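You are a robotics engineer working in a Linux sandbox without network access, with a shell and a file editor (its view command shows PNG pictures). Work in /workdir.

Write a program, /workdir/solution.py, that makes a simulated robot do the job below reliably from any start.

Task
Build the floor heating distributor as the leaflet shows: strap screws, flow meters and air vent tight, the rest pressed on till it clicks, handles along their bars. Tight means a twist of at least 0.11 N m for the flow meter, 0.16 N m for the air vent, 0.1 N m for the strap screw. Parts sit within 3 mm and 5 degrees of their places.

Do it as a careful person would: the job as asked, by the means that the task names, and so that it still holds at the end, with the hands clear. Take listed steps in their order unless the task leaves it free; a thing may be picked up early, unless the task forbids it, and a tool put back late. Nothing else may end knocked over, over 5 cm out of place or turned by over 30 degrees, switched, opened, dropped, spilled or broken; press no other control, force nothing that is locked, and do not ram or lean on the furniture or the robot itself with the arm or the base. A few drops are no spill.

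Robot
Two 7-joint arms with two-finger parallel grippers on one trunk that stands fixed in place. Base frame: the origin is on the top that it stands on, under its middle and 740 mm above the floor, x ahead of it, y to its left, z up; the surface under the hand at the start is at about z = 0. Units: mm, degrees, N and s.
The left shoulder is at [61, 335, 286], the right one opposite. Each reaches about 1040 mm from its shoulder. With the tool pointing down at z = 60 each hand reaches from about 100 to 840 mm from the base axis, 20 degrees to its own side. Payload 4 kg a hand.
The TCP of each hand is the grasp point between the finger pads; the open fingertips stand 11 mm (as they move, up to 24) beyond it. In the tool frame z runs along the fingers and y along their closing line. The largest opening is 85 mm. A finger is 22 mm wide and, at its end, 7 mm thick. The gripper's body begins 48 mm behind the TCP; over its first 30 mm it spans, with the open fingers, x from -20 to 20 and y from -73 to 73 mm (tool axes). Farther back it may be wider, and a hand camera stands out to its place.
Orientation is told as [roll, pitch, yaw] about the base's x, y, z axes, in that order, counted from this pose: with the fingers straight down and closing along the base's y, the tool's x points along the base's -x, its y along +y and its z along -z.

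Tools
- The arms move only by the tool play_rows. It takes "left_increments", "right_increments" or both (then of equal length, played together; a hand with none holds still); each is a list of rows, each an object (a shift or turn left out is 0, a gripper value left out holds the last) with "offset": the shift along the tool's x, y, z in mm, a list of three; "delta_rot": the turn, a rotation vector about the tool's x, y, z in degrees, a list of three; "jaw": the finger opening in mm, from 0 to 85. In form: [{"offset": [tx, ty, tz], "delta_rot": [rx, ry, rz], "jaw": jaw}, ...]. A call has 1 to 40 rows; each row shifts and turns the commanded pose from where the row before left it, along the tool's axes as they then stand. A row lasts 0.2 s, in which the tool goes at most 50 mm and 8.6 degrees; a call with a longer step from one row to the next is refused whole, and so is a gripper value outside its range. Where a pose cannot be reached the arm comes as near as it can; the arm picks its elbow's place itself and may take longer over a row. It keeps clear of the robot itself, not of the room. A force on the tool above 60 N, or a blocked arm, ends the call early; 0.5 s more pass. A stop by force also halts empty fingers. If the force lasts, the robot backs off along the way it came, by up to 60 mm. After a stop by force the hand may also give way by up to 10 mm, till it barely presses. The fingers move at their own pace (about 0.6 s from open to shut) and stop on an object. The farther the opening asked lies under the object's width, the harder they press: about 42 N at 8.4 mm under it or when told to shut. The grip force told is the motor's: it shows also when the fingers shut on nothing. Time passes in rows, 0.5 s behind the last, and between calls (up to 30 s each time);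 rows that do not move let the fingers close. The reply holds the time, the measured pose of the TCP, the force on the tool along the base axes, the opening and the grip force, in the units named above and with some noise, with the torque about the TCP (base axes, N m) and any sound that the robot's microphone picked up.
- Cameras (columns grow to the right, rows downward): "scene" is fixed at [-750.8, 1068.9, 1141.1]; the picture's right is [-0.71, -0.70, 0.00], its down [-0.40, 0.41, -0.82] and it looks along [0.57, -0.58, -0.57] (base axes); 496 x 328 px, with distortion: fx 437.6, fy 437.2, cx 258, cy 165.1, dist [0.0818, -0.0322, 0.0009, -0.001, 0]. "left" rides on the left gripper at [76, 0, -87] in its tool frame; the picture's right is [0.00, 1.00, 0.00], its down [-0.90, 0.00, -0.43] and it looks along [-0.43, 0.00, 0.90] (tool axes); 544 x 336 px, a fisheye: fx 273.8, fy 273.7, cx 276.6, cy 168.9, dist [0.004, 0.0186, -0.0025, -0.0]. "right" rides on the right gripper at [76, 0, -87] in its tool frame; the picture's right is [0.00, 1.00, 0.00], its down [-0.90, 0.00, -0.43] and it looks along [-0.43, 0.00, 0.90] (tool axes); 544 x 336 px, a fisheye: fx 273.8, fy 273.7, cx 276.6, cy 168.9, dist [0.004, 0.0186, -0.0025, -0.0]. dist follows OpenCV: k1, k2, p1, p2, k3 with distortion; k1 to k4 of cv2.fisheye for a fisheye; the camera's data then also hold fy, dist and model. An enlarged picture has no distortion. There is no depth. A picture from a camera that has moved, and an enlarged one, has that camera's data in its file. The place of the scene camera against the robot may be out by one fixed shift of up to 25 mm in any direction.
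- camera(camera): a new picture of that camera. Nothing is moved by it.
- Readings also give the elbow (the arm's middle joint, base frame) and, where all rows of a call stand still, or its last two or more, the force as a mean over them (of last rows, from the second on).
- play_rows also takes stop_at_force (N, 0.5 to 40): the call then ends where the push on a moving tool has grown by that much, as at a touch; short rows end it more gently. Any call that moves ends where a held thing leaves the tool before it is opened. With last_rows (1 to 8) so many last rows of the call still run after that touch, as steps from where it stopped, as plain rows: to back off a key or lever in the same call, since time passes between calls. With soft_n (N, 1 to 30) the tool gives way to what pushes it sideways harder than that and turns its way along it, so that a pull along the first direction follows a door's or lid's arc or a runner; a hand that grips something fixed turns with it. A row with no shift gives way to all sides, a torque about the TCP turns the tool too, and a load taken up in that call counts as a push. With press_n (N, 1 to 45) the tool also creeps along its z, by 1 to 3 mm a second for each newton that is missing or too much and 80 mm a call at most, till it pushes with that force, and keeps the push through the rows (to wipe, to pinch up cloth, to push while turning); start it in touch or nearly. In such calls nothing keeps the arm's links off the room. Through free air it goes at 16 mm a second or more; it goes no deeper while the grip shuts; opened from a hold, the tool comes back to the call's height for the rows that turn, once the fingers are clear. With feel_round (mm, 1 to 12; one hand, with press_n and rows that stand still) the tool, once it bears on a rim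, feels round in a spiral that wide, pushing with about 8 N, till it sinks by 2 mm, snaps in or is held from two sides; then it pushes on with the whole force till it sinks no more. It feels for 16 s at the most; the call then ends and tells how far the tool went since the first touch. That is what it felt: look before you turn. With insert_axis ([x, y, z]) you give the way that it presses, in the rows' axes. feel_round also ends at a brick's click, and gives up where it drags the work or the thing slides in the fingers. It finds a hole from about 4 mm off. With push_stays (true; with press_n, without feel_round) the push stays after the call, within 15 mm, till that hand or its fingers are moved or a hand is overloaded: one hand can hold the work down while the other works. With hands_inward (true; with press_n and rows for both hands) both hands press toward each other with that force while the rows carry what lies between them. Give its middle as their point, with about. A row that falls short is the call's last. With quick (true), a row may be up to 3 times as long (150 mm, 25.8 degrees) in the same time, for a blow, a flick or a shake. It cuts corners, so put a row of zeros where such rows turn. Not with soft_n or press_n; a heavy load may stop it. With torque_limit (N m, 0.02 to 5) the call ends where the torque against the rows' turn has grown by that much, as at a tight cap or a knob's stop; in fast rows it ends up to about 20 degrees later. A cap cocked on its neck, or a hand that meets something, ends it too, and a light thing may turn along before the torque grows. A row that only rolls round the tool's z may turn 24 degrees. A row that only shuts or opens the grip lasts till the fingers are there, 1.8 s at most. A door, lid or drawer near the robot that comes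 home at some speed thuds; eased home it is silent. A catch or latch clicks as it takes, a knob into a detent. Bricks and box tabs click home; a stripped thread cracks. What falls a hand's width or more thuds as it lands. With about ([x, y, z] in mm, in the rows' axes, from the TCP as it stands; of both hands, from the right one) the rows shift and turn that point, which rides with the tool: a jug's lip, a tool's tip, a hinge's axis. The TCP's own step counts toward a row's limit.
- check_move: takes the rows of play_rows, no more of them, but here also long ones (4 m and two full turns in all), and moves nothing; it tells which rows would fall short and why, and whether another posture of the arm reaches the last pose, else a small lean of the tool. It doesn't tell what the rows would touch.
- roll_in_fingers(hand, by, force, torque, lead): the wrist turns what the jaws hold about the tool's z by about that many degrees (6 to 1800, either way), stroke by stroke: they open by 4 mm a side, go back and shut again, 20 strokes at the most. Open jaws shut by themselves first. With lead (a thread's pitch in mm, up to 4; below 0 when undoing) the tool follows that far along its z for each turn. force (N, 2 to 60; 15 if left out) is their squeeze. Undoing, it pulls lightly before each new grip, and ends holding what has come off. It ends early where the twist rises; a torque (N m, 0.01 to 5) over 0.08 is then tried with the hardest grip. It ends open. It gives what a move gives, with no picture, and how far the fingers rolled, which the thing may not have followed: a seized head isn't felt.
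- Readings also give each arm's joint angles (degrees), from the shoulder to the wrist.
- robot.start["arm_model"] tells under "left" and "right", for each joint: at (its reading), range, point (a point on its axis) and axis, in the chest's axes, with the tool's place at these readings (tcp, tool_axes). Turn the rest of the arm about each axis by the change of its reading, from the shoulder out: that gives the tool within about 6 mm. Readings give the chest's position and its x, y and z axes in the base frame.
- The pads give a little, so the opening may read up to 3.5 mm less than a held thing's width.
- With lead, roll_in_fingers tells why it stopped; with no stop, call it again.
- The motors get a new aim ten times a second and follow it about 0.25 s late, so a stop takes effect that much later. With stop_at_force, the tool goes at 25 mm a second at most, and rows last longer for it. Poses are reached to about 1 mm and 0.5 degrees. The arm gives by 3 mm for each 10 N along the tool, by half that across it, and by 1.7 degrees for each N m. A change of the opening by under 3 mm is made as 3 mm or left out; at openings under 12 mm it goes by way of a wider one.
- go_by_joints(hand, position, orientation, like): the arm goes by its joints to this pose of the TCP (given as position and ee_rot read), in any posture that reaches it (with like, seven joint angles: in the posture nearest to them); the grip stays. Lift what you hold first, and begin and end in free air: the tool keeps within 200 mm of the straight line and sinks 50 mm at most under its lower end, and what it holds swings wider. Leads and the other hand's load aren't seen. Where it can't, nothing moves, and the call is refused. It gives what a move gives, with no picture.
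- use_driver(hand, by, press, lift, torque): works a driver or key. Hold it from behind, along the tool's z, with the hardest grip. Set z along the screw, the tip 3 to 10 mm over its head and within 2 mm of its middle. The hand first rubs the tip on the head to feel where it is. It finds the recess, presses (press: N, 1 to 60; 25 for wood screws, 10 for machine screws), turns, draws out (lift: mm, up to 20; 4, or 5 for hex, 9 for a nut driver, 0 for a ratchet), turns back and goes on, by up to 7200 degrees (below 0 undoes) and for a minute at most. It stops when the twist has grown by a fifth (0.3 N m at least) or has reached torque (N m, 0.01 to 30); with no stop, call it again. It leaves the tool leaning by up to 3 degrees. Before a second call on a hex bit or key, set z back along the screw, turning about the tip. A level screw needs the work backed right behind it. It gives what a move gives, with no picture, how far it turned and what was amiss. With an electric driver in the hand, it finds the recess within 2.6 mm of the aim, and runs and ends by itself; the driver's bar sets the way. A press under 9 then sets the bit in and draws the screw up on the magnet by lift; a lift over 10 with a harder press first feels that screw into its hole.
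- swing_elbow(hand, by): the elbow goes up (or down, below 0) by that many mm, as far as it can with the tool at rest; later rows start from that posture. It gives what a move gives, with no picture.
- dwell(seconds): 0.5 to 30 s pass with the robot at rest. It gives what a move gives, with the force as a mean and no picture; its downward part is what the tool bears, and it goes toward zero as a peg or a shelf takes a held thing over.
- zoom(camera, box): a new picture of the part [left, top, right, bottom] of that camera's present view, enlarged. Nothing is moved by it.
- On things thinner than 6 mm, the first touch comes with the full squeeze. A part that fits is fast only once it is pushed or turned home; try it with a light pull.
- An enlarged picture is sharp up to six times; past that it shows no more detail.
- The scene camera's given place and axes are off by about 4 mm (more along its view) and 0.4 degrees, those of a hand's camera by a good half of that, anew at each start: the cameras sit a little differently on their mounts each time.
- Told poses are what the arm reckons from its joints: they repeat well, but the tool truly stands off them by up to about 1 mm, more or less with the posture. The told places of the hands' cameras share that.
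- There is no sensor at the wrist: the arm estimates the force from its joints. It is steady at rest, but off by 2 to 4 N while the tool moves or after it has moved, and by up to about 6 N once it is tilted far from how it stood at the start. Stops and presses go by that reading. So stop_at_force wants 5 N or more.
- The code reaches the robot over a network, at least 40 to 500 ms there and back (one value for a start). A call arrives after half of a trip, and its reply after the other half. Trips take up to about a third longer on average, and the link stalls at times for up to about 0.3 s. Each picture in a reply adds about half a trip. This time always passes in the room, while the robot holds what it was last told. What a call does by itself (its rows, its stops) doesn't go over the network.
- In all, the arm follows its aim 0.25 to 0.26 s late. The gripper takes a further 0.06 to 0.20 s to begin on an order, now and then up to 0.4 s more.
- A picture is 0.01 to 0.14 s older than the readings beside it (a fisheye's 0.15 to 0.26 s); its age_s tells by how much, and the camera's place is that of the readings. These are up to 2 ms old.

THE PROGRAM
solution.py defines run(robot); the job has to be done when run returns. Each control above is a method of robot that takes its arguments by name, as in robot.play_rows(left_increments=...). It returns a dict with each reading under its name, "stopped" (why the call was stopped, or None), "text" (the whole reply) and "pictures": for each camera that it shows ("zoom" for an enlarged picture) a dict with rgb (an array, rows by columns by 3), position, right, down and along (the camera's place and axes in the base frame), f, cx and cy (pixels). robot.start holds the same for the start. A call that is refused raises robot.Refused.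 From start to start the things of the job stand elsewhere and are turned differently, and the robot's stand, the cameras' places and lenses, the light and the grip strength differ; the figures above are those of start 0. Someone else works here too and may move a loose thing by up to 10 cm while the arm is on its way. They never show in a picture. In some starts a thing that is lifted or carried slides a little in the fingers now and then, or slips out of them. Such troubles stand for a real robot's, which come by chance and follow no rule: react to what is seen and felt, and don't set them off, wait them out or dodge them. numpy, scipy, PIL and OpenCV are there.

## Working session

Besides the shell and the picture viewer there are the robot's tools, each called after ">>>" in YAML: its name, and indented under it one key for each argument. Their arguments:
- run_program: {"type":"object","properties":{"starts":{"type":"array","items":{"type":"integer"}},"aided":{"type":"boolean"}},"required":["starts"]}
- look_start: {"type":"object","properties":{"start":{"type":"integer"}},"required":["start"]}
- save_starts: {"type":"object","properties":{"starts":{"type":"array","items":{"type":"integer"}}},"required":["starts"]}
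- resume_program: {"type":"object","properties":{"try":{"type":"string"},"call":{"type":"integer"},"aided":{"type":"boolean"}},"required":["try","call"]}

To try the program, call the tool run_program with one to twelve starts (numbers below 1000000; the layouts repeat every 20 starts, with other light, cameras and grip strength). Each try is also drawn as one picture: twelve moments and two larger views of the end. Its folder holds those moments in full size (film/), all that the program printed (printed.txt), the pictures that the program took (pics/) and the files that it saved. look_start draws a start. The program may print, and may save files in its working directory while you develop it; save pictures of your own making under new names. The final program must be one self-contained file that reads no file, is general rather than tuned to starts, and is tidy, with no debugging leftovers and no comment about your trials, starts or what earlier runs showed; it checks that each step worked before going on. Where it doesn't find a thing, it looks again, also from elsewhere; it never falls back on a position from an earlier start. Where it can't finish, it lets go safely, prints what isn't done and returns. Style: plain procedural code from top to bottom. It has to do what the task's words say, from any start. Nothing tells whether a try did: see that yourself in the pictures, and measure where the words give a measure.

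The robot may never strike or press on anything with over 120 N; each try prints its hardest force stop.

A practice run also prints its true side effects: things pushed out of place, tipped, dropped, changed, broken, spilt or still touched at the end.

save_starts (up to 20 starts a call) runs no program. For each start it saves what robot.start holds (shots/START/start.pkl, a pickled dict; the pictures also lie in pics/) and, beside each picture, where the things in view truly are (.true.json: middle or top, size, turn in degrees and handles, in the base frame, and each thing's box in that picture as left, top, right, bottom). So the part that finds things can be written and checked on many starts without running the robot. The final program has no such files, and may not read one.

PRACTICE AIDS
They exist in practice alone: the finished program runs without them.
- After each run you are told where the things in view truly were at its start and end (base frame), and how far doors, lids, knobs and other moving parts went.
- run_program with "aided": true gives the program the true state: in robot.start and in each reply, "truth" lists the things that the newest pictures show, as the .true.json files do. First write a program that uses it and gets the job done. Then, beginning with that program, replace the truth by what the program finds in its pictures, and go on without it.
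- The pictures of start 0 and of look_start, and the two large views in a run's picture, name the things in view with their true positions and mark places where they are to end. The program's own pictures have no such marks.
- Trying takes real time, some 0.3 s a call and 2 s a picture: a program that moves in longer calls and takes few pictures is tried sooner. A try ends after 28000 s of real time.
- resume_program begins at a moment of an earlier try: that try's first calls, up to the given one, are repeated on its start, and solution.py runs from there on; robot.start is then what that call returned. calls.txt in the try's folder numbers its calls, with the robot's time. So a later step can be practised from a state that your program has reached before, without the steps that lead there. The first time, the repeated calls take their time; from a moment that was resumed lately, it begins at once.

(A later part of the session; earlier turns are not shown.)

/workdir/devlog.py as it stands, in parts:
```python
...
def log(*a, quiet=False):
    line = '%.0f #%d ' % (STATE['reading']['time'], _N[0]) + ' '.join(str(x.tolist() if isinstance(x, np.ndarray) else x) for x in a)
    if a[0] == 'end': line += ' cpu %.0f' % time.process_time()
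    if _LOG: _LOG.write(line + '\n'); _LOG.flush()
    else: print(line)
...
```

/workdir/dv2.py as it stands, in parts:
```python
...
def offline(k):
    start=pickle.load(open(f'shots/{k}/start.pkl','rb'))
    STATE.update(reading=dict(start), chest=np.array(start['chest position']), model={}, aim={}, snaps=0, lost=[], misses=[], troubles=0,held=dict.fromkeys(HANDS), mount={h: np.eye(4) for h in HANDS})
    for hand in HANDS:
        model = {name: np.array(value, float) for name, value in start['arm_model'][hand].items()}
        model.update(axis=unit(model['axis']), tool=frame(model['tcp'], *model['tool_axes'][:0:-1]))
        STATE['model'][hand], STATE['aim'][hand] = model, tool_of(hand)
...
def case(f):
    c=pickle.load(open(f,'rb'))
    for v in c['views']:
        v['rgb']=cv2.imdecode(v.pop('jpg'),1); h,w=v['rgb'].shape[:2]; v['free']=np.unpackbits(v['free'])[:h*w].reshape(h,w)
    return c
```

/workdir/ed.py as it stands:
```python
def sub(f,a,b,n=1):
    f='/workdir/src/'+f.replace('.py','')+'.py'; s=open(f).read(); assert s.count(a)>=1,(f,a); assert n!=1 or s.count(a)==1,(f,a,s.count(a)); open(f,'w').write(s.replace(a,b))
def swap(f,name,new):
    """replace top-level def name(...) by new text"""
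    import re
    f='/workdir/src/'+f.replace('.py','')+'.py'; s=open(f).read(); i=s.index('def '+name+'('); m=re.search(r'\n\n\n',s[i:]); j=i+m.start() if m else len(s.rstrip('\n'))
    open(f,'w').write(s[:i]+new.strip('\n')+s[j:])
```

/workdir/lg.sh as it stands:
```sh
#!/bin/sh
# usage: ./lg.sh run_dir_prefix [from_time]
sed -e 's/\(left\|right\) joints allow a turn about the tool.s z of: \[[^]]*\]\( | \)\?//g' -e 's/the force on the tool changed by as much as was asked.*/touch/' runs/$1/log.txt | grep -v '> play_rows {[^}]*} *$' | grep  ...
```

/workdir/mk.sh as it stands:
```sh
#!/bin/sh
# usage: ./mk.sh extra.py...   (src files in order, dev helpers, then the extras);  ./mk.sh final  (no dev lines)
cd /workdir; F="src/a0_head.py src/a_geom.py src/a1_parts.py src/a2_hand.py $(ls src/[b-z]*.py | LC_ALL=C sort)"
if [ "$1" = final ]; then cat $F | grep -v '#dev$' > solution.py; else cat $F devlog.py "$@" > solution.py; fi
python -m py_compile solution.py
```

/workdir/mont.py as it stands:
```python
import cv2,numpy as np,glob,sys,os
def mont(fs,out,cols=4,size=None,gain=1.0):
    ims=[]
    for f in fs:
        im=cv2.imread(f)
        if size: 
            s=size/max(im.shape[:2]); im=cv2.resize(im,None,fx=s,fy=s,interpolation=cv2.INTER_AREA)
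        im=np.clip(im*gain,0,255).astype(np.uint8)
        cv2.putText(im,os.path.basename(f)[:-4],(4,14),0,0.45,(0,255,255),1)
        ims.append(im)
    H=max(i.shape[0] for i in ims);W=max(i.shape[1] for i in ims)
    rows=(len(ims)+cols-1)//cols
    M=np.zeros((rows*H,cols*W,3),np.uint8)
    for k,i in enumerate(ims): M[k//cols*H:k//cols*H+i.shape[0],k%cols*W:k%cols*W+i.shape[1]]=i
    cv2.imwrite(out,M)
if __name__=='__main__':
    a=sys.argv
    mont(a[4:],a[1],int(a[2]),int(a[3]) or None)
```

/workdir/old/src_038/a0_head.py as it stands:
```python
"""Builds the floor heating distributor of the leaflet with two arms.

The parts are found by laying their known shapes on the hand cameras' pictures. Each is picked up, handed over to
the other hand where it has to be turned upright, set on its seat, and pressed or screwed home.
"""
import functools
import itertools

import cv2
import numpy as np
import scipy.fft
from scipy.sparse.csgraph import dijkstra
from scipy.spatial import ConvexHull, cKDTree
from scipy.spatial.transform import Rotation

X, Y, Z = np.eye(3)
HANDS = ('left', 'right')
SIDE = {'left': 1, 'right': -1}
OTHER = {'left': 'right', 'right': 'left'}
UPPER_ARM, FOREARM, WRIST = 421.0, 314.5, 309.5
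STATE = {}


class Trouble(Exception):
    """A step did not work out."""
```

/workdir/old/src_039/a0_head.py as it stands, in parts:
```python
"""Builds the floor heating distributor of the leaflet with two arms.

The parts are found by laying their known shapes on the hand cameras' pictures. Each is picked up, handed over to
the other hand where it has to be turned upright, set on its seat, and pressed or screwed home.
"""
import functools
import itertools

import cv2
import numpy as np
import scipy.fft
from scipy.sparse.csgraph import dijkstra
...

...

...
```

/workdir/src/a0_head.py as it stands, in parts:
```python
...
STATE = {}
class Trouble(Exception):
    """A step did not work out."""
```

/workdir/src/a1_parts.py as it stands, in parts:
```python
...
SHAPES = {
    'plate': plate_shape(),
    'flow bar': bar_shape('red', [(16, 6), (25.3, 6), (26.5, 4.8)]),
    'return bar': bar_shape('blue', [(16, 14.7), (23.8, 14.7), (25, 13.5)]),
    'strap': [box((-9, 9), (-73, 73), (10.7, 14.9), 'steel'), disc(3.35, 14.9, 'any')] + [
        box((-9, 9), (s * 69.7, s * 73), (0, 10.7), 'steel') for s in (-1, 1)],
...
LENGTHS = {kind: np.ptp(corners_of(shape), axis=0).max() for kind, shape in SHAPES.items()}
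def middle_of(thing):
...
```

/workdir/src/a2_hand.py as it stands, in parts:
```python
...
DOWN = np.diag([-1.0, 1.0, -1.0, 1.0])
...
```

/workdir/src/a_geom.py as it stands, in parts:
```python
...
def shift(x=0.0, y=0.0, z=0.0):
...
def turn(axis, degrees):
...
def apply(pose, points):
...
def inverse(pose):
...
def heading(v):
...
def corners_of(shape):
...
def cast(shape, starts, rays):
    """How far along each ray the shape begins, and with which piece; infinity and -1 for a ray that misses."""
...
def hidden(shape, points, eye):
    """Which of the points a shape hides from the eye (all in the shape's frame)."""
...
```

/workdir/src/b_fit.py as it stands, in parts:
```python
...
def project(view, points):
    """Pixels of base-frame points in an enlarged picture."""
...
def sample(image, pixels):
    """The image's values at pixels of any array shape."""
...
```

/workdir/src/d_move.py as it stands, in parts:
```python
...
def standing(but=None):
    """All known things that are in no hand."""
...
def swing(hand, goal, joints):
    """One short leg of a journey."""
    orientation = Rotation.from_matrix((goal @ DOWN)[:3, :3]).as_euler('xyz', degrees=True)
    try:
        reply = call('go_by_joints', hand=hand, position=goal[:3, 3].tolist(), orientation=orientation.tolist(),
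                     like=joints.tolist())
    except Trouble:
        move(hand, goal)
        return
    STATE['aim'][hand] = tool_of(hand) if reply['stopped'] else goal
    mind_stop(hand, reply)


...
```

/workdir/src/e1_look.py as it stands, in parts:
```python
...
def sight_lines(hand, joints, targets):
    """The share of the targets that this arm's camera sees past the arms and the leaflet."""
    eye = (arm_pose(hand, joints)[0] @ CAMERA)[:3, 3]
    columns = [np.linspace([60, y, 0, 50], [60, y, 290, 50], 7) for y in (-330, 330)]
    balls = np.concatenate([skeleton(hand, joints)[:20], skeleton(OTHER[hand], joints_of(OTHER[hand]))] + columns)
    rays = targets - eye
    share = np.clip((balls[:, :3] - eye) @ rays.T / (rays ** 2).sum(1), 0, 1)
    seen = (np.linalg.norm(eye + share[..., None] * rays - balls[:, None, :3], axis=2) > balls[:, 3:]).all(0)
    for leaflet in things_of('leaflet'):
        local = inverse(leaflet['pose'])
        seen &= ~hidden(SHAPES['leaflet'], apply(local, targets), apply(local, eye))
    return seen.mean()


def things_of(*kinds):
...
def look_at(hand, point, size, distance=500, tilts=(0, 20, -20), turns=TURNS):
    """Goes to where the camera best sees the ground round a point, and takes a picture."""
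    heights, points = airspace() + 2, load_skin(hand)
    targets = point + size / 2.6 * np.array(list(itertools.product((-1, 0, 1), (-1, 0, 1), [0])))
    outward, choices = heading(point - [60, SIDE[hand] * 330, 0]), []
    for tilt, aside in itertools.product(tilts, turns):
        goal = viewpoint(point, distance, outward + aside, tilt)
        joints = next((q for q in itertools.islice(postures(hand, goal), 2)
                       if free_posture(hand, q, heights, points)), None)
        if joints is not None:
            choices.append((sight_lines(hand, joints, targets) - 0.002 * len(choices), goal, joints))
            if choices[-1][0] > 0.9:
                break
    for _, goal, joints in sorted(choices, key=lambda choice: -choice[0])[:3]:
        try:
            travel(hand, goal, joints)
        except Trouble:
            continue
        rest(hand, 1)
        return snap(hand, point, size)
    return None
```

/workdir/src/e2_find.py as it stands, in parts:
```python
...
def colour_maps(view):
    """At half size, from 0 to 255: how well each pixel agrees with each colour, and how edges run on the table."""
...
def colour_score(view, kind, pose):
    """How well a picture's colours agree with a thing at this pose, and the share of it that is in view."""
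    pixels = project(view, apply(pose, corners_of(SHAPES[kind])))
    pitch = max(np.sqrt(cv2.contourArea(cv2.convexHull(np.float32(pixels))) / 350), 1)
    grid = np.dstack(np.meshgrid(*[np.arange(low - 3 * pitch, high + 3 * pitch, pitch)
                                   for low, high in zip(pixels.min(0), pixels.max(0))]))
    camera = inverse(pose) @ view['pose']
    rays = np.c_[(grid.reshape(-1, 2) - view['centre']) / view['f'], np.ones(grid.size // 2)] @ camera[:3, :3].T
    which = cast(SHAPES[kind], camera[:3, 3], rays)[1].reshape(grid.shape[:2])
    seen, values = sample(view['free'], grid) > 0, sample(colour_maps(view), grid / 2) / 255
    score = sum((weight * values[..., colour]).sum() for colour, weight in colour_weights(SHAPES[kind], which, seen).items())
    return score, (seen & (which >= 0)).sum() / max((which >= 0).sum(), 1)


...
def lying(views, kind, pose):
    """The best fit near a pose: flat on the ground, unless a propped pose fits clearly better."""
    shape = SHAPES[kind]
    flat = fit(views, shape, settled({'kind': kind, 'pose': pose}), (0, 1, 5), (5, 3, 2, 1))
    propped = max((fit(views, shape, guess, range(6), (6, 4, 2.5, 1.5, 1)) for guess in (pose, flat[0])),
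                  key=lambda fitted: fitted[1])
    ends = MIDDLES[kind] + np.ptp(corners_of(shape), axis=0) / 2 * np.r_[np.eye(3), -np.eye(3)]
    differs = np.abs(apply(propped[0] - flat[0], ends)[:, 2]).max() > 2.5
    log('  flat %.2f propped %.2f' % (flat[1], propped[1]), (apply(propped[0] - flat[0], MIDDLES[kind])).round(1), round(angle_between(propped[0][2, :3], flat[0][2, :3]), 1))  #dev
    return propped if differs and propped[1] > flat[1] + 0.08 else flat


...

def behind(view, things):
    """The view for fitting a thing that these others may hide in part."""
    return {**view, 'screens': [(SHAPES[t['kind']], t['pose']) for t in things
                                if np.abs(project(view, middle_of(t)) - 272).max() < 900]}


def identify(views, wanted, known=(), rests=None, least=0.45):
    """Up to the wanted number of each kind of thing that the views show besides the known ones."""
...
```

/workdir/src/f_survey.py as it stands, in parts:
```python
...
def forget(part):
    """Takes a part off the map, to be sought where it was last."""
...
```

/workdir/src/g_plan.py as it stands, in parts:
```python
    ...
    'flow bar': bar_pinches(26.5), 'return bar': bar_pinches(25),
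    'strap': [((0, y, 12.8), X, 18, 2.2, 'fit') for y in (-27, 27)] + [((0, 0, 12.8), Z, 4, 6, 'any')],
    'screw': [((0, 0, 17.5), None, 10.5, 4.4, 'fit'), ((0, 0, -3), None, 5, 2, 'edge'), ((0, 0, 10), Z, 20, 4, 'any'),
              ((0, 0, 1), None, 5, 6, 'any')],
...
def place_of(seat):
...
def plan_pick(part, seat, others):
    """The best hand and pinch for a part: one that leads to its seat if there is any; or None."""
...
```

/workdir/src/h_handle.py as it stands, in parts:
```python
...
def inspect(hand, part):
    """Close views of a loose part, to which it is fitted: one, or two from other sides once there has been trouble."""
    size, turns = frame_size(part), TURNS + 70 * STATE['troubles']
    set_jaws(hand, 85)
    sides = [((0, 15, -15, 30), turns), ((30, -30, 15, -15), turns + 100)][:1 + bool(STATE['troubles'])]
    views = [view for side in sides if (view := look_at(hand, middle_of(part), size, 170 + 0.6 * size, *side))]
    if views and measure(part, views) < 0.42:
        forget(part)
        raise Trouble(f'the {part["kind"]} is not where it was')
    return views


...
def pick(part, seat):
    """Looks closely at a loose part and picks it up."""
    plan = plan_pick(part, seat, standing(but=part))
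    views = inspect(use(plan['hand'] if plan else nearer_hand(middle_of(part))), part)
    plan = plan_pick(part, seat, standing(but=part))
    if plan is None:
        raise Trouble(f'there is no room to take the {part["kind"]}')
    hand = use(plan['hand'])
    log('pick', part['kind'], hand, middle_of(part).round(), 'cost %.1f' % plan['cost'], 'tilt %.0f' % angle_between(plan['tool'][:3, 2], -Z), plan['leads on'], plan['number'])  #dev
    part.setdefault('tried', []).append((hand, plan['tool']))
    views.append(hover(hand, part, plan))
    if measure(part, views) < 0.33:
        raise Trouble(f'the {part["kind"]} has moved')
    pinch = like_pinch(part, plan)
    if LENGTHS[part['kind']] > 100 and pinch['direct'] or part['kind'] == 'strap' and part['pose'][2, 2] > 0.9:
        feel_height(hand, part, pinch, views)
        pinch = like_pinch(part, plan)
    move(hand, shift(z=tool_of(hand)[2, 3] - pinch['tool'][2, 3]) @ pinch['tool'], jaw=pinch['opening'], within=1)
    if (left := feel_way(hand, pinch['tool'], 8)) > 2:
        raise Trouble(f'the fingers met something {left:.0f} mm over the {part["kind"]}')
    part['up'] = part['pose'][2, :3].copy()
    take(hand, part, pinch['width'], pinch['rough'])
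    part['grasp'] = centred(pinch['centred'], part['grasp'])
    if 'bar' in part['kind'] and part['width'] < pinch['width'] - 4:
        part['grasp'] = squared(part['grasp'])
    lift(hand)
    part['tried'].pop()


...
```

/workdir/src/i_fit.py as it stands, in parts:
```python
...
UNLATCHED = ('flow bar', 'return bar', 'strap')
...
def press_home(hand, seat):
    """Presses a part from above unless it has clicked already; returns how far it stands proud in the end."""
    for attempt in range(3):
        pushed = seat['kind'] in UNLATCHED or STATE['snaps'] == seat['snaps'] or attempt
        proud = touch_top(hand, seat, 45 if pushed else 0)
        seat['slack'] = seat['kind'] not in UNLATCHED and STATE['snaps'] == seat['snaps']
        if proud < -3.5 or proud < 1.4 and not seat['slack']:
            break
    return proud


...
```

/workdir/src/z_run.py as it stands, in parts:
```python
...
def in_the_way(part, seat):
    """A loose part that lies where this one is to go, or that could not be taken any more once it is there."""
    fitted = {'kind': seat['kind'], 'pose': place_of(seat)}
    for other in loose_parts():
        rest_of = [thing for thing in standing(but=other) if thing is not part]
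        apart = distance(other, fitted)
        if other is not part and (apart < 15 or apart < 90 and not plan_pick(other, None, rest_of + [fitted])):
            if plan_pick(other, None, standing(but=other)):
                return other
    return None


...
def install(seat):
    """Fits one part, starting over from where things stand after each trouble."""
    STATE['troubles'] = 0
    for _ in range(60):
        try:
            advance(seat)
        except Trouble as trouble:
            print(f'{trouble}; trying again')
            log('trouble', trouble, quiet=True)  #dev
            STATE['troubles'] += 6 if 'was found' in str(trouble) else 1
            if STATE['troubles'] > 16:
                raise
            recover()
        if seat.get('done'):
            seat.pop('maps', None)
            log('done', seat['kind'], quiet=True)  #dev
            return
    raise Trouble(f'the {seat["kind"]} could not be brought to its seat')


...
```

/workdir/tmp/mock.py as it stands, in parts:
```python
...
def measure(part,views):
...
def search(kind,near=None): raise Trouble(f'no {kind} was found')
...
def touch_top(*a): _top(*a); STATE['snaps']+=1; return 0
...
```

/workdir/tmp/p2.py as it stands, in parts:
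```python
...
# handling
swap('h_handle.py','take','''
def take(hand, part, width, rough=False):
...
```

View /workdir/tmp/m.png

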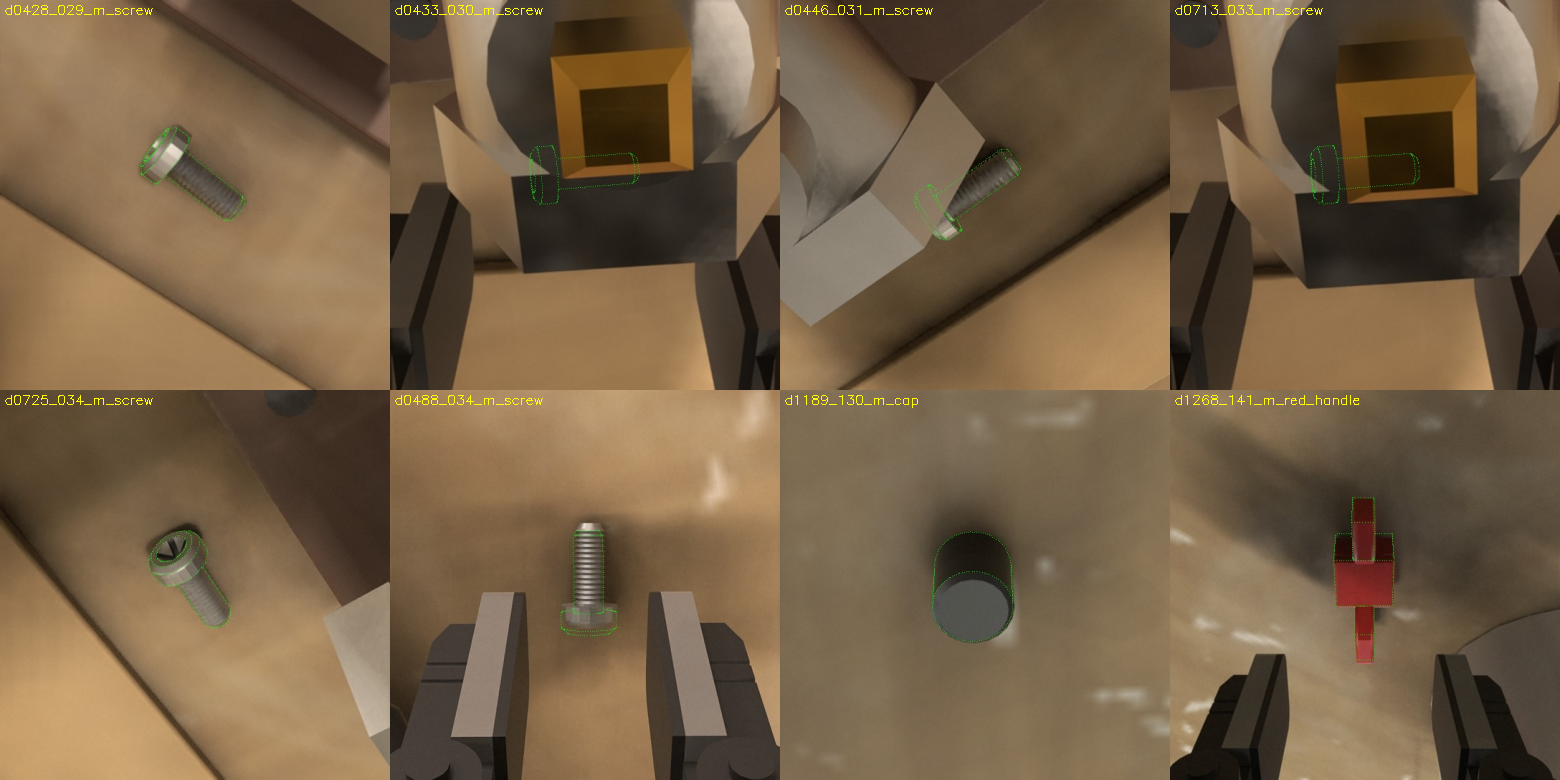

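```bash
cd /workdir; cat src/b_fit.py; sed -n 1,135p src/a_geom.py
```

```text
# ---------------------------------------------------------------- pictures and fitting shapes to them

def project(view, points):
    """Pixels of base-frame points in an enlarged picture."""
    q = apply(inverse(view['pose']), points)
    return view['centre'] + view['f'] * q[..., :2] / np.maximum(q[..., 2:], 1.0)


def on_plane(view, pixels, z):
    """Where the rays through these pixels meet the level z."""
    rays = np.c_[(np.atleast_2d(pixels) - view['centre']) / view['f'], np.ones(len(np.atleast_2d(pixels)))]
    rays = rays @ view['pose'][:3, :3].T
    eye = view['pose'][:3, 3]
    return eye + rays * ((z - eye[2]) / np.minimum(rays[:, 2], -0.05))[:, None]


def sample(image, pixels):
    """The image's values at pixels of any array shape."""
    count = pixels.size // 2
    grid = np.resize(pixels.astype(np.float32), (count // 512 + 1, 512, 2))
    values = cv2.remap(image, grid, None, cv2.INTER_LINEAR).reshape(-1, *image.shape[2:])
    return values[:count].reshape(pixels.shape[:-1] + image.shape[2:])


def colour_planes(rgb):
    """The logarithms of brightness and of two colour ratios."""
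    r, g, b = cv2.split(cv2.log(cv2.GaussianBlur(rgb.astype(np.float32), (0, 0), 1.1) + 14))
    return cv2.merge([(r + g + b) / 3, r - g, g - b])


def plane_gradients(rgb):
    """Gradients along a picture's two axes; colour counts more than shade."""
    planes = colour_planes(rgb) * np.float32([1, 1.8, 1.8])
    return [cv2.Sobel(planes, -1, dx, 1 - dx, scale=0.125) for dx in (1, 0)]


def remembered(work):
    """Keeps what is worked out from a view, though only for the last few pictures, to spare memory."""
    kept = []

    def fetch(view):
        if not any(view['rgb'] is rgb for rgb, _ in kept):
            kept[:] = kept[-2:] + [(view['rgb'], work(view))]
        return next(value for rgb, value in kept if view['rgb'] is rgb)
    return fetch


@remembered
def gradients(view):
    return plane_gradients(view['rgb'])


def edge_search(view, shape, pose, reach, count):
    """For points on the shape's outline: the picture's strongest edges across it, within reach (mm)."""
    eye = apply(inverse(pose), view['pose'][:3, 3])
    corners = corners_of(shape)
    scale = view['f'] / np.linalg.norm(corners.mean(0) - eye)
    points, way = outline(shape, eye, max(2.5 / scale, np.ptp(corners, axis=0).sum() * 4 / count))
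    points, way = apply(pose, points), way @ pose[:3, :3].T
    pixels = project(view, points)
    tangent = project(view, points + 0.1 * way) - pixels
    free = (sample(view['free'], pixels) > 0) & (np.linalg.norm(tangent, axis=1) > 0.02 * scale)
    for screen, place in view.get('screens', ()):
        free &= ~hidden(screen, apply(inverse(place), points), apply(inverse(place), view['pose'][:3, 3]))
    points, pixels, tangent = points[free], pixels[free], unit(tangent[free])
    normal = tangent[:, ::-1] * [1, -1]
    steps = np.arange(-int(reach * scale) - 3, int(reach * scale) + 4)
    line = pixels[:, None] + steps[:, None] * normal[:, None]
    gx, gy = (sample(g, line) for g in gradients(view))
    across = np.linalg.norm(gx * normal[:, None, :1] + gy * normal[:, None, 1:], axis=2)
    along = np.linalg.norm(gx * tangent[:, None, :1] + gy * tangent[:, None, 1:], axis=2)
    before, here, after = across[:, :-2], across[:, 1:-1], across[:, 2:]
    power = np.maximum(here - 1.5 * along[:, 1:-1], 0) * (here >= before) * (here > after)
    offset = steps[1:-1] + 0.5 * (before - after) / np.minimum(before - 2 * here + after, -1e-6)
    best = np.argsort(-power, axis=1)[:, :5]
    power, offset = np.take_along_axis(power, best, 1), np.take_along_axis(offset, best, 1)
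    return {'points': points, 'pixels': pixels, 'normal': normal, 'scale': scale,
            'offset': np.clip(offset, steps[0], steps[-1]), 'strength': power ** 2 / (power ** 2 + 0.035 ** 2)}


def twisted(pivot, twist):
    """The base-frame motion that shifts by twist[:3] and turns by twist[3:] (degrees) in the pivot's frame."""
    return pivot @ shift(*twist[:3]) @ turn(twist[3:], 1) @ inverse(pivot)


def solve_edges(found, slopes, reach, stiffness, strain=0.0):
    """The change of the unknowns that lays most outline points on edges, sought with a narrowing window.

    Springs of the given stiffness, stretched by strain already, hold the unknowns back."""
    offset = np.concatenate([f['offset'] / f['scale'] for f in found])
    strength = np.concatenate([f['strength'] for f in found])
    pixel = np.concatenate([np.full(len(f['offset']), 1 / f['scale']) for f in found])
    slopes = np.concatenate(slopes)
    change = np.zeros(slopes.shape[1])
    for width in reach * np.geomspace(0.6, 0.15, 9):
        miss = offset - (slopes @ change)[:, None]
        pull = strength * np.exp(-0.5 * (miss / np.maximum(width, 0.8 * pixel)[:, None]) ** 2)
        pull /= pull.sum(1, keepdims=True) + 0.25
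        normal_matrix = slopes.T @ (slopes * pull.sum(1)[:, None]) + np.diag(stiffness)
        change += np.linalg.solve(normal_matrix, slopes.T @ (pull * miss).sum(1) - stiffness * (strain + change))
    return change


def edge_slopes(view, found, motions):
    """How far (mm) each small motion carries the outline points across their edges."""
    return np.stack([((project(view, apply(m, found['points'])) - found['pixels']) * found['normal']).sum(1)
                     for m in motions], axis=1) / found['scale']


def edge_score(found):
    """The share of outline points that lie on an edge."""
    hits = [(f['strength'] * (np.abs(f['offset']) < max(1.6, 0.45 * f['scale']))).max(1, initial=0) for f in found]
    return np.concatenate(hits).sum() / max(sum(map(len, hits)), 20)


def fit(views, shape, pose, free, reaches=(4, 2, 1), axes=np.eye(4), count=400, spread=(4, 14)):
    """Moves a shape till its outline lies on the views' edges; returns its pose and the score.

    free lists what may change: 0 to 2 are shifts along, 3 to 5 turns about the given axes. spread tells
    how far the pose is likely to be off, in mm and in degrees; a view's slack, how far the view itself is."""
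    slacks = np.repeat([view.get('slack', 0.001) for view in views], 2)
    stiffness = np.r_[np.where(np.array(free) < 3, *spread), slacks] ** -2.0
    strain = np.zeros(len(stiffness))

    def search_all(reach):
        return [edge_search(view, shape, shift(*view['pose'][:3, :2] @ aside) @ pose, reach, count)
                for view, aside in zip(views, strain[len(free):].reshape(-1, 2))]

    for reach in reaches:
        pivot = shift(*apply(pose, corners_of(shape).mean(0)))
        pivot[:3, :3] = axes[:3, :3]
        motions = [twisted(pivot, 0.1 * np.eye(6)[k]) for k in free]
        found = search_all(reach)
        slopes = [np.c_[10 * edge_slopes(view, f, motions), np.kron(own, f['normal'])]
                  for view, f, own in zip(views, found, np.eye(len(views)))]
        change = solve_edges(found, slopes, reach, stiffness, strain)
        pose, strain = twisted(pivot, change[:len(free)] @ np.eye(6)[list(free)]) @ pose, strain + change
    return pose, edge_score(search_all(0.6))


# ---------------------------------------------------------------- poses (4 x 4 matrices, mm)

def unit(v):
    return v / np.maximum(np.linalg.norm(v, axis=-1, keepdims=True), 1e-9)


def shift(x=0.0, y=0.0, z=0.0):
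    pose = np.eye(4)
    pose[:3, 3] = x, y, z
    return pose


def turn(axis, degrees):
    pose = np.eye(4)
    pose[:3, :3] = Rotation.from_rotvec(np.multiply(axis, degrees), degrees=True).as_matrix()
    return pose


def frame(origin, z, y):
    """The pose with this z axis and with its y axis as near to the given one as can be."""
    pose = shift(*origin)
    pose[:3, 2] = unit(np.array(z, float))
    pose[:3, 0] = unit(np.cross(y, z))
    pose[:3, 1] = np.cross(pose[:3, 2], pose[:3, 0])
    return pose


def apply(pose, points):
    return np.asarray(points, float) @ pose[:3, :3].T + pose[:3, 3]


def inverse(pose):
    return np.linalg.inv(pose)


def rotvec(matrix):
    return Rotation.from_matrix(matrix[:3, :3]).as_rotvec(degrees=True)


def angle_between(a, b):
    return np.degrees(np.arccos(np.clip(unit(a) @ unit(b), -1, 1)))


def heading(v):
    return np.degrees(np.arctan2(v[1], v[0]))


def wrap(degrees, period=360):
    return (degrees + period / 2) % period - period / 2


# ---------------------------------------------------------------- shapes, as lists of convex pieces

def piece(points, colour):
    """A convex piece: its corners, its planes, and its edges with the normals of the two faces."""
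    points = np.asarray(points, float)
    hull = ConvexHull(points)
    edges = []
    for face, corners in enumerate(hull.simplices):
        for k, other in enumerate(hull.neighbors[face]):
            normals = hull.equations[[face, other], :3]
            if face < other and normals[0] @ normals[1] < 0.9999:
                edges.append([*points[np.delete(corners, k)], *normals])
    return {'corners': points[hull.vertices], 'planes': np.unique(hull.equations.round(5), axis=0),
            'faces': points[hull.simplices], 'edges': np.array(edges), 'colour': colour}


def box(xs, ys, zs, colour, bevel=None):
    """A box; a bevel (inset, rise) adds a narrowing top."""
    points = list(itertools.product(xs, ys, zs))
    if bevel:
        inset = np.array([bevel[0], -bevel[0]])
        points += itertools.product(np.sort(xs) + inset, np.sort(ys) + inset, [max(zs) + bevel[1]])
    return piece(points, colour)


def lathe(profile, colour, sides=24, at=np.eye(4)):
    """A body turned about z from (z, radius) pairs; six sides make a hexagon."""
    angles = np.arange(sides) * 2 * np.pi / sides
    return piece(apply(at, [(r * np.cos(a), r * np.sin(a), z) for z, r in profile for a in angles]), colour)


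def disc(radius, z, colour, at=np.eye(4)):
    return lathe([(z - 0.02, radius), (z + 0.02, radius)], colour, at=at)


def corners_of(shape):
    return np.concatenate([p['corners'] for p in shape])


def skin(shape, spacing):
    """Points all over a shape's surface."""
    points = []
    for a, b, c in np.concatenate([p['faces'] for p in shape]):
        u, v = (np.linspace(0, 1, int(np.linalg.norm(side) / spacing * 1.5) + 2) for side in (b - a, c - a))
        u, v = (g.reshape(-1, 1) for g in np.meshgrid(u, v))
        points.append(a + u * (b - a) + (1 - u) * v * (c - a))
    points = np.concatenate(points)
    return np.r_[corners_of(shape), points[np.unique((points / spacing).round(), axis=0, return_index=True)[1]]]


def cast(shape, starts, rays):
    """How far along each ray the shape begins, and with which piece; infinity and -1 for a ray that misses."""
    nearest, which = np.full(len(rays), np.inf), np.full(len(rays), -1)
    for k, p in enumerate(shape):
        slope = rays @ p['planes'][:, :3].T
        cross = -(starts @ p['planes'][:, :3].T + p['planes'][:, 3] + 0.01) / np.where(slope == 0, 1e-9, slope)
        enter, leave = np.where(slope < 0, cross, 0).max(1), np.where(slope >= 0, cross, np.inf).min(1)
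        hit = (enter < leave) & (enter < nearest)
        nearest[hit], which[hit] = enter[hit], k
    return nearest, which


def hidden(shape, points, eye):
    """Which of the points a shape hides from the eye (all in the shape's frame)."""
    return cast(shape, eye, unit(points - eye))[0] < np.linalg.norm(points - eye, axis=1) - 0.25


def outline(shape, eye, spacing):
    """Points on the edges that the eye sees, with the edges' directions (in the shape's frame)."""
    a, b, n1, n2 = np.concatenate([p['edges'] for p in shape]).transpose(1, 0, 2)
    view = unit(eye - (a + b) / 2)
    face1, face2 = (n1 * view).sum(1), (n2 * view).sum(1)
    crease = ((n1 * n2).sum(1) < 0.87) & (np.minimum(face1, face2) > 0.12)
    keep = crease | ((face1 > 0) != (face2 > 0))
    a, b = a[keep], b[keep]
    ends = np.r_[0, np.cumsum(np.linalg.norm(b - a, axis=1))]
    along = np.arange(spacing / 2, ends[-1], spacing)
    k = np.searchsorted(ends, along) - 1
    way = unit(b - a)[k]
    points = a[k] + way * (along - ends[k])[:, None]
    seen = ~hidden(shape, points, eye)
    return points[seen], way[seen]
```

```bash
cd /workdir; cat > tmp/e.py <<'EOF'
from ed import *
# occluders count when judging what a view shows
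sub('b_fit','''def edge_search(view, shape, pose, reach, count):''','''def in_sight(view, points):
    """Which of the points neither the robot nor the view's screens hide."""
    seen = sample(view['free'], project(view, points)) > 0
    for screen, place in view.get('screens', ()):
        seen &= ~hidden(screen, apply(inverse(place), points), apply(inverse(place), view['pose'][:3, 3]))
    return seen


def edge_search(view, shape, pose, reach, count):''')
sub('b_fit','''    free = (sample(view['free'], pixels) > 0) & (np.linalg.norm(tangent, axis=1) > 0.02 * scale)
    for screen, place in view.get('screens', ()):
        free &= ~hidden(screen, apply(inverse(place), points), apply(inverse(place), view['pose'][:3, 3]))
''','''    free = in_sight(view, points) & (np.linalg.norm(tangent, axis=1) > 0.02 * scale)
''')
sub('e2_find','''    which = cast(SHAPES[kind], camera[:3, 3], rays)[1].reshape(grid.shape[:2])
    seen, values = sample(view['free'], grid) > 0, sample(colour_maps(view), grid / 2) / 255
''','''    depth, which = cast(SHAPES[kind], camera[:3, 3], rays)
    points = apply(pose, camera[:3, 3] + rays * np.where(which < 0, depth.min(initial=999), depth)[:, None])
    which, seen = which.reshape(grid.shape[:2]), in_sight(view, points).reshape(grid.shape[:2])
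    values = sample(colour_maps(view), grid / 2) / 255
''')
sub('e1_look','''past the arms and the leaflet."""''','''past the arms, the leaflet and what is fitted."""''')
sub('e1_look','''    for leaflet in things_of('leaflet'):
        local = inverse(leaflet['pose'])
        seen &= ~hidden(SHAPES['leaflet'], apply(local, targets), apply(local, eye))
''','''    for thing in STATE['things']:
        if thing.get('seat') or thing['kind'] == 'leaflet':
            local = inverse(thing['pose'])
            seen &= ~hidden(SHAPES[thing['kind']], apply(local, targets), apply(local, eye))
''')
sub('e1_look','''    targets = point + size / 2.6 * np.array(list(itertools.product((-1, 0, 1), (-1, 0, 1), [0])))
''','''    targets = point + size * np.array([(x * k, y * k, 0) for k in (0.38, 0.1) for x in (-1, 0, 1) for y in (-1, 0, 1)])
''')
sub('e1_look',"if choices[-1][0] > 0.9:","if choices[-1][0] > 0.95:")
# a propped pose may not sink into the ground
sub('e2_find','''    differs = np.abs(apply(propped[0] - flat[0], ends)[:, 2]).max() > 2.5
''','''    differs = apply(propped[0] - flat[0], ends)[:, 2].max() > 2.5
''')
# strap pinches near its ends; margin for parts close to a seat
sub('g_plan',"""    'strap': [((0, y, 12.8), X, 18, 2.2, 'fit') for y in (-27, 27)] + [((0, 0, 12.8), Z, 4, 6, 'any')],
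""","""    'strap': [((0, y, 12.8), X, 18, 2.2, 'fit' if abs(y) < 30 else 'any') for y in (-27, 27, -46, 46, -62, 62)] + [
        ((0, y, 12.8), Z, 4, 6, 'any') for y in (0, -45, 45)],
""")
sub('z_run','''    fitted = {'kind': seat['kind'], 'pose': place_of(seat)}
''','''    fitted = {'kind': seat['kind'], 'pose': place_of(seat)}
    widely = [{**fitted, 'pose': shift(x, y) @ fitted['pose']} for x in (-3, 3) for y in (-3, 3)]
''')
sub('z_run',"rest_of + [fitted]","rest_of + widely")
sub('z_run',"range(60)","range(90)")
sub('z_run',"STATE['troubles'] > 16","STATE['troubles'] > 24")
sub('h_handle',"measure(part, views) < 0.42","measure(part, views) < 0.38")
sub('h_handle','''    plan = plan_pick(part, seat, standing(but=part))
    views = inspect(''','''    if len(part.setdefault('tried', [])) > 4:
        forget(part)
        raise Trouble(f'the {part["kind"]} could not be taken')
    plan = plan_pick(part, seat, standing(but=part))
    views = inspect(''')
sub('h_handle',"part.setdefault('tried', []).append(","part['tried'].append(")
# gentler first press
sub('i_fit',"""    for attempt in range(3):
        pushed = seat['kind'] in UNLATCHED or STATE['snaps'] == seat['snaps'] or attempt
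        proud = touch_top(hand, seat, 45 if pushed else 0)
""","""    for force in (36 * (seat['kind'] in UNLATCHED or STATE['snaps'] == seat['snaps']), 45, 45):
        proud = touch_top(hand, seat, force)
""")
sub('d_move','''    orientation = Rotation.from_matrix((goal @ DOWN)[:3, :3]).as_euler('xyz', degrees=True)
''','''    yaw = heading(-goal[:3, 0])
    leaning = turn(Z, -yaw) @ goal @ DOWN
    orientation = [heading([leaning[1, 1], -leaning[1, 2]]), heading([leaning[0, 0], -leaning[2, 0]]), yaw]
''')
sub('d_move',"orientation=orientation.tolist(),\n                     like","orientation=orientation, like")
sub('a_geom',"    return np.degrees(np.arctan2(v[1], v[0]))","    return float(np.degrees(np.arctan2(v[1], v[0])))")
EOF
python tmp/e.py && ./mk.sh; python - <<'EOF'
exec(open('/workdir/dv2.py').read())
for k in range(2000):
    goal=np.eye(4); goal[:3,:3]=Rotation.random().as_matrix()
    if k%2: goal=turn(Z,k)@turn(Y,90*(-1)**(k//2))@turn(X,k*7)@DOWN
    yaw = heading(-goal[:3, 0]); leaning = turn(Z, -yaw) @ goal @ DOWN
    o = [heading([leaning[1, 1], -leaning[1, 2]]), heading([leaning[0, 0], -leaning[2, 0]]), yaw]
    assert np.allclose(Rotation.from_euler('xyz',o,degrees=True).as_matrix(),(goal@DOWN)[:3,:3],atol=1e-6)
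offline(17)
for f in sorted(glob.glob('runs/039_start17/c*_m_screw.pkl')):
    c=case(f); STATE['things']=c['others']+[c['part']]; print(f[-20:],len(c['views']),end=' '); measure(c['part'],c['views'])
EOF
```

```text
17/c0351_m_screw.pkl 1   measure screw [483.5 208.9   4.6] 0.57 0.37 
17/c0355_m_screw.pkl 2   flat 0.40 propped 0.33 [ 0.1  1.2 -6.5] 23.6
  measure screw [483.4 208.9   4.6] 0.56 0.4 
17/c0428_m_screw.pkl 1   measure screw [378.  253.6   4.6] 0.57 0.39 
17/c0433_m_screw.pkl 2   flat 0.23 propped 0.27 [ 0.2 -0.3 -3. ] 2.1
  measure screw [378.  253.6   4.6] 0.25 0.23 
17/c0446_m_screw.pkl 2   flat 0.36 propped 0.36 [ 0.2  0.5 -0.6] 3.6
  measure screw [377.6 251.9   4.6] 0.4 0.36 
17/c0706_m_screw.pkl 2   flat 0.42 propped 0.41 [ 0.1  0.1 -0.1] 2.4
  measure screw [378.2 252.5   4.6] 0.46 0.42 
17/c0713_m_screw.pkl 3   flat 0.31 propped 0.28 [ 0.1 -0.2  0.1] 2.6
  measure screw [378.2 252.6   4.6] 0.22 0.31 
17/c0725_m_screw.pkl 2   flat 0.48 propped 0.47 [ 0.   0.1 -0.3] 0.9
  measure screw [377.6 252.4   4.6] 0.58 0.48 
17/c0733_m_screw.pkl 3   flat 0.49 propped 0.49 [ 0.   0.  -0.1] 0.9
  measure screw [377.7 252.4   4.6] 0.51 0.49 
17/c0757_m_screw.pkl 2   flat 0.44 propped 0.46 [-0.2 -0.3 -0.9] 2.4
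  measure screw [160.2  62.    4.6] 0.48 0.44 
17/c0762_m_screw.pkl 3   flat 0.47 propped 0.49 [-0.1 -0.  -0.5] 0.5
  measure screw [160.2  61.9   4.6] 0.42 0.47 
```

```bash
cd /workdir; cat > tmp/e.py <<'EOF'
from ed import *
swap('e2_find','behind','''
def behind(view, things):
    """The view for fitting a thing that these others may hide in part."""
    spans = [project(view, apply(thing['pose'], corners_of(SHAPES[thing['kind']]))) for thing in things]
    return {**view, 'screens': [(SHAPES[thing['kind']], thing['pose']) for thing, span in zip(things, spans)
                                if span.min(0).max() < 544 and span.max(0).min() > 0]}
''')
EOF
python tmp/e.py && ./mk.sh; cat > tmp/remeas.py <<'EOF'
exec(open('/workdir/dv2.py').read())
offline(17)
L=[]
def log(*a,quiet=False): L.append(a)
for d in sys.argv[1:]:
    old={int(l.split()[1][1:]):l for l in open(d+'/log.txt') if '  measure' in l}
    for f in sorted(glob.glob(d+'/c*_m_*.pkl')):
        c=case(f); STATE['things']=c['others']+[c['part']]; s=measure(c['part'],c['views']); n=int(f.split('/c')[1][:4])
        m=re.search(r'(\[.*?\]) ([\d.]+) ([\d.]+)',old[n]); p=np.array(eval(m[1]))
        if abs(s-float(m[2]))>0.06 or np.abs(p-middle_of(c['part'])).max()>0.8: print(f[5:],len(c['views']),m[2],round(s,2),(middle_of(c['part'])-p).round(1),old[n].split(m[3])[-1].strip())
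EOF
(python tmp/remeas.py runs/039_start17 runs/039_start15 runs/039_start6 runs/039_start7 &  python tmp/remeas.py runs/039_start16 runs/039_start18 runs/039_start12 runs/039_start13; wait)
```

```text
039_start16/c0806_m_lock_ring.pkl 2 0.53 0.86 [-0.  0.  0.] ERR [1, 0, 0] tilt 0/0
039_start16/c1159_m_cap.pkl 2 0.05 0.07 [-1.   2.4 -0. ] 
039_start16/c1268_m_red_handle.pkl 2 0.82 0.76 [-0.4 -0.4  2.6] ERR [0, 1, -3] tilt 1/0
039_start12/c0320_m_strap.pkl 2 0.95 0.89 [0.3 0.7 5.6] ERR [-1, 0, 0] tilt 4/0
039_start17/c0433_m_screw.pkl 2 0.25 0.57 [ 0.   0.1 -0. ] 
039_start17/c0713_m_screw.pkl 3 0.21 0.49 [ 0.  -0.2 -0. ] 
039_start7/c0455_m_screw.pkl 2 0.14 0.13 [-1.1  0.1 -0. ] 
039_start7/c0770_m_lock_ring.pkl 2 0.78 0.86 [-0. -0.  0.] ERR [1, 0, 0] tilt 0/0
```

```bash
cd /workdir; cat > tmp/e.py <<'EOF'
from ed import *
sub('e2_find','''    differs = apply(propped[0] - flat[0], ends)[:, 2].max() > 2.5
''','''    differs = np.abs(apply(propped[0] - flat[0], ends)[:, 2]).max() > 2.5
    sunk = apply(propped[0], corners_of(shape))[:, 2].min() < -2.5 - LENGTHS[kind] / 40 * (LENGTHS[kind] > 100)
''')
sub('e2_find',"if differs and propped[1]","if differs and not sunk and propped[1]")
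EOF
python tmp/e.py && ./mk.sh; W=170 ./lg.sh 039_start12 470 620 | grep -v "> "; python tmp/remeas.py runs/039_start16 runs/039_start12; python mont.py tmp/m.png 3 520 runs/039_start12/d031*strap* runs/039_start12/d032*strap*
```

```text
472 #248   hold return bar moved 2.1 edges 0.60 w 33.9 [1.1, -0.3, -1.4][-0.0, -0.2, -0.0] ERR [1, 0, 1] tilt 0/0
489 #255   hold return bar moved 1.2 edges 0.68 w 33.9 [-0.4, -0.5, -0.2][0.0, 0.0, 0.0] ERR [1, -1, 1] tilt 0/1
489 #257   host plate [1.3, -0.4] 0.62
496 #259   down return bar [0.2, -0.3, 1.7]
512 #268   top return bar -0.2 force 45 snapped False
512 #268 done return bar
525 #274   measure strap [463.3, -257.3, 7.5] 0.96 0.97 ERR [2, 0, -1] tilt 0/0
525 #274 pick strap right [463.0, -257.0, 7.0] cost 0.2 tilt 0 True 0
535 #279   measure strap [463.0, -257.3, 7.5] 0.92 0.92 ERR [2, 0, -1] tilt 0/0
543 #282   height strap -0.3
549 #285   grip right 17.9 of 18
552 #288   hold strap moved 1.4 edges 0.74 w 17.9 [-0.4, -0.9, -0.1][0.0, 0.9, 0.0] ERR [1, -1, 0] tilt 0/0
562 #293   hold strap moved 1.2 edges 0.62 w 17.9 [0.8, 0.7, 0.0][0.0, 0.3, -0.0] ERR [1, 1, -1] tilt 0/0
562 #294   host plate [0.5, 0.3] 0.75
571 #297   hook -2.3 [4.0, -1.8, -0.7] [-1.6, -67.4, 2.6]
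575 #299   down strap [-0.6, -0.3, 0.5]
590 #308   top strap -0.6 force 45 snapped False
590 #308 done strap
606 #316   measure strap [454.9, -37.5, 17.8] 0.9 0.85 ERR [-1, 2, 10] tilt 2/0
606 #316 pick strap left [455.0, -38.0, 18.0] cost 0.2 tilt 2 True 1
612 #320   measure strap [455.5, -39.6, 8.1] 0.95 0.97 ERR [-1, 0, 0] tilt 4/0
620 #323   height strap -1.4
039_start16/c0806_m_lock_ring.pkl 2 0.53 0.86 [-0.  0.  0.] ERR [1, 0, 0] tilt 0/0
039_start16/c1159_m_cap.pkl 2 0.05 0.07 [-1.   2.4 -0. ] 
039_start16/c1268_m_red_handle.pkl 2 0.82 0.76 [-0.4 -0.4  2.6] ERR [0, 1, -3] tilt 1/0
```

View /workdir/tmp/m.png

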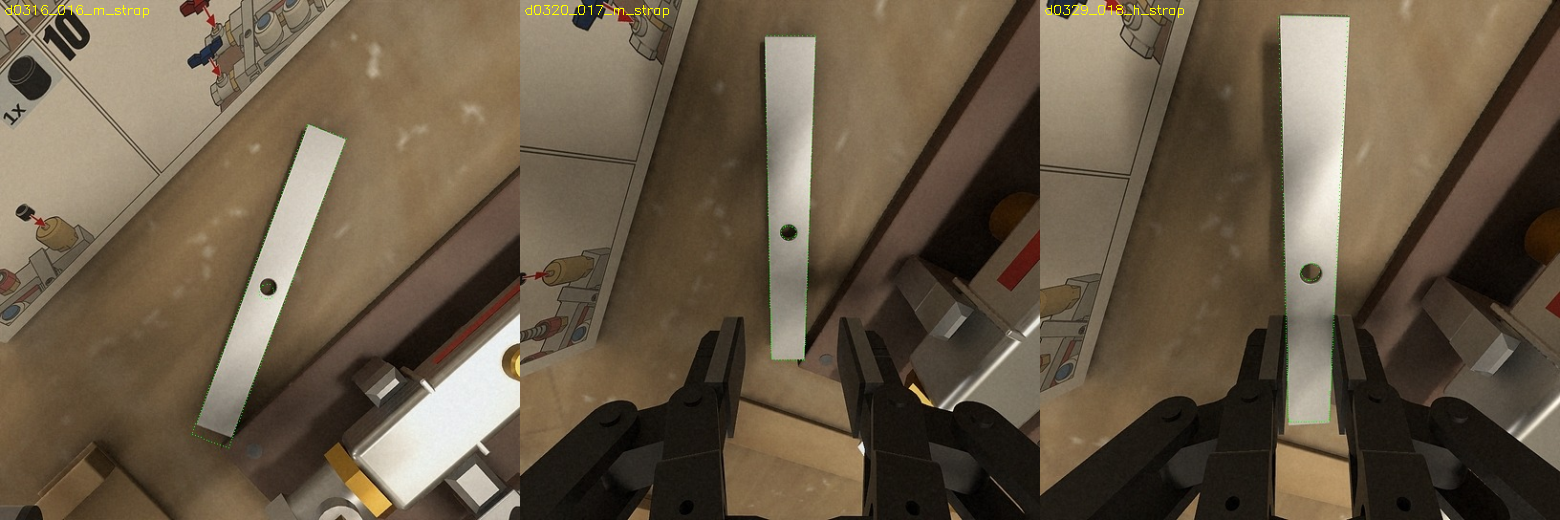

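```bash
cd /workdir; sed -i "s/line += ' cpu %.0f' % time.process_time()/line += ' cpu %.0f rss %.0f' % (time.process_time(), __import__('resource').getrusage(0).ru_maxrss \/ 1024)/" devlog.py; ./mk.sh; free -m; df -h /workdir | tail -1; du -sh runs; (timeout 560 python tmp/mock.py 15 17 | cut -c1-400) & (timeout 560 python tmp/mock.py 12 19| cut -c1-400); wait
```

```text
               total        used        free      shared  buff/cache   available
Mem:            3984         384        3243          13         624        3600
Swap:              0           0           0
/dev/vda        252G  9.2G   72G  12% /
7.7G	runs
15 t 1769 calls 738 cpu 35 | r0 l0 r0! l0 l0 l0 l0 l0 l0 r0 l0 l0 r0 l0 r0 r0 l52 l0 l0! r0 l0 | the distributor is built 
     aside blue handle
17 t 1788 calls 750 cpu 31 | l0 r0 l0 l0 l0 l0! r0 r0 l15 l0 l0 l15! l0 l0 r0 r0 r0 l0 l0 l0 l0 | the distributor is built 
     aside screw
12 t 1845 calls 783 cpu 39 | l0 r0 r0 r0 r0 l0! l0 l0 l0 r15 l0 l0 l0 r30 r30! l0 r15 r0 l0 r0 r30! r0 r0 | the distributor is built 
     aside screw; aside actuator; aside blue handle
19 t 1752 calls 738 cpu 34 | r0 l0 l45!R l0 l0 l0! l0 r0 l0 l0 l0 r0 l0 l15! l0 r0 r42 r0 r15 l0 l15! l0 | the distributor is built 
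     aside strap; aside screw
```

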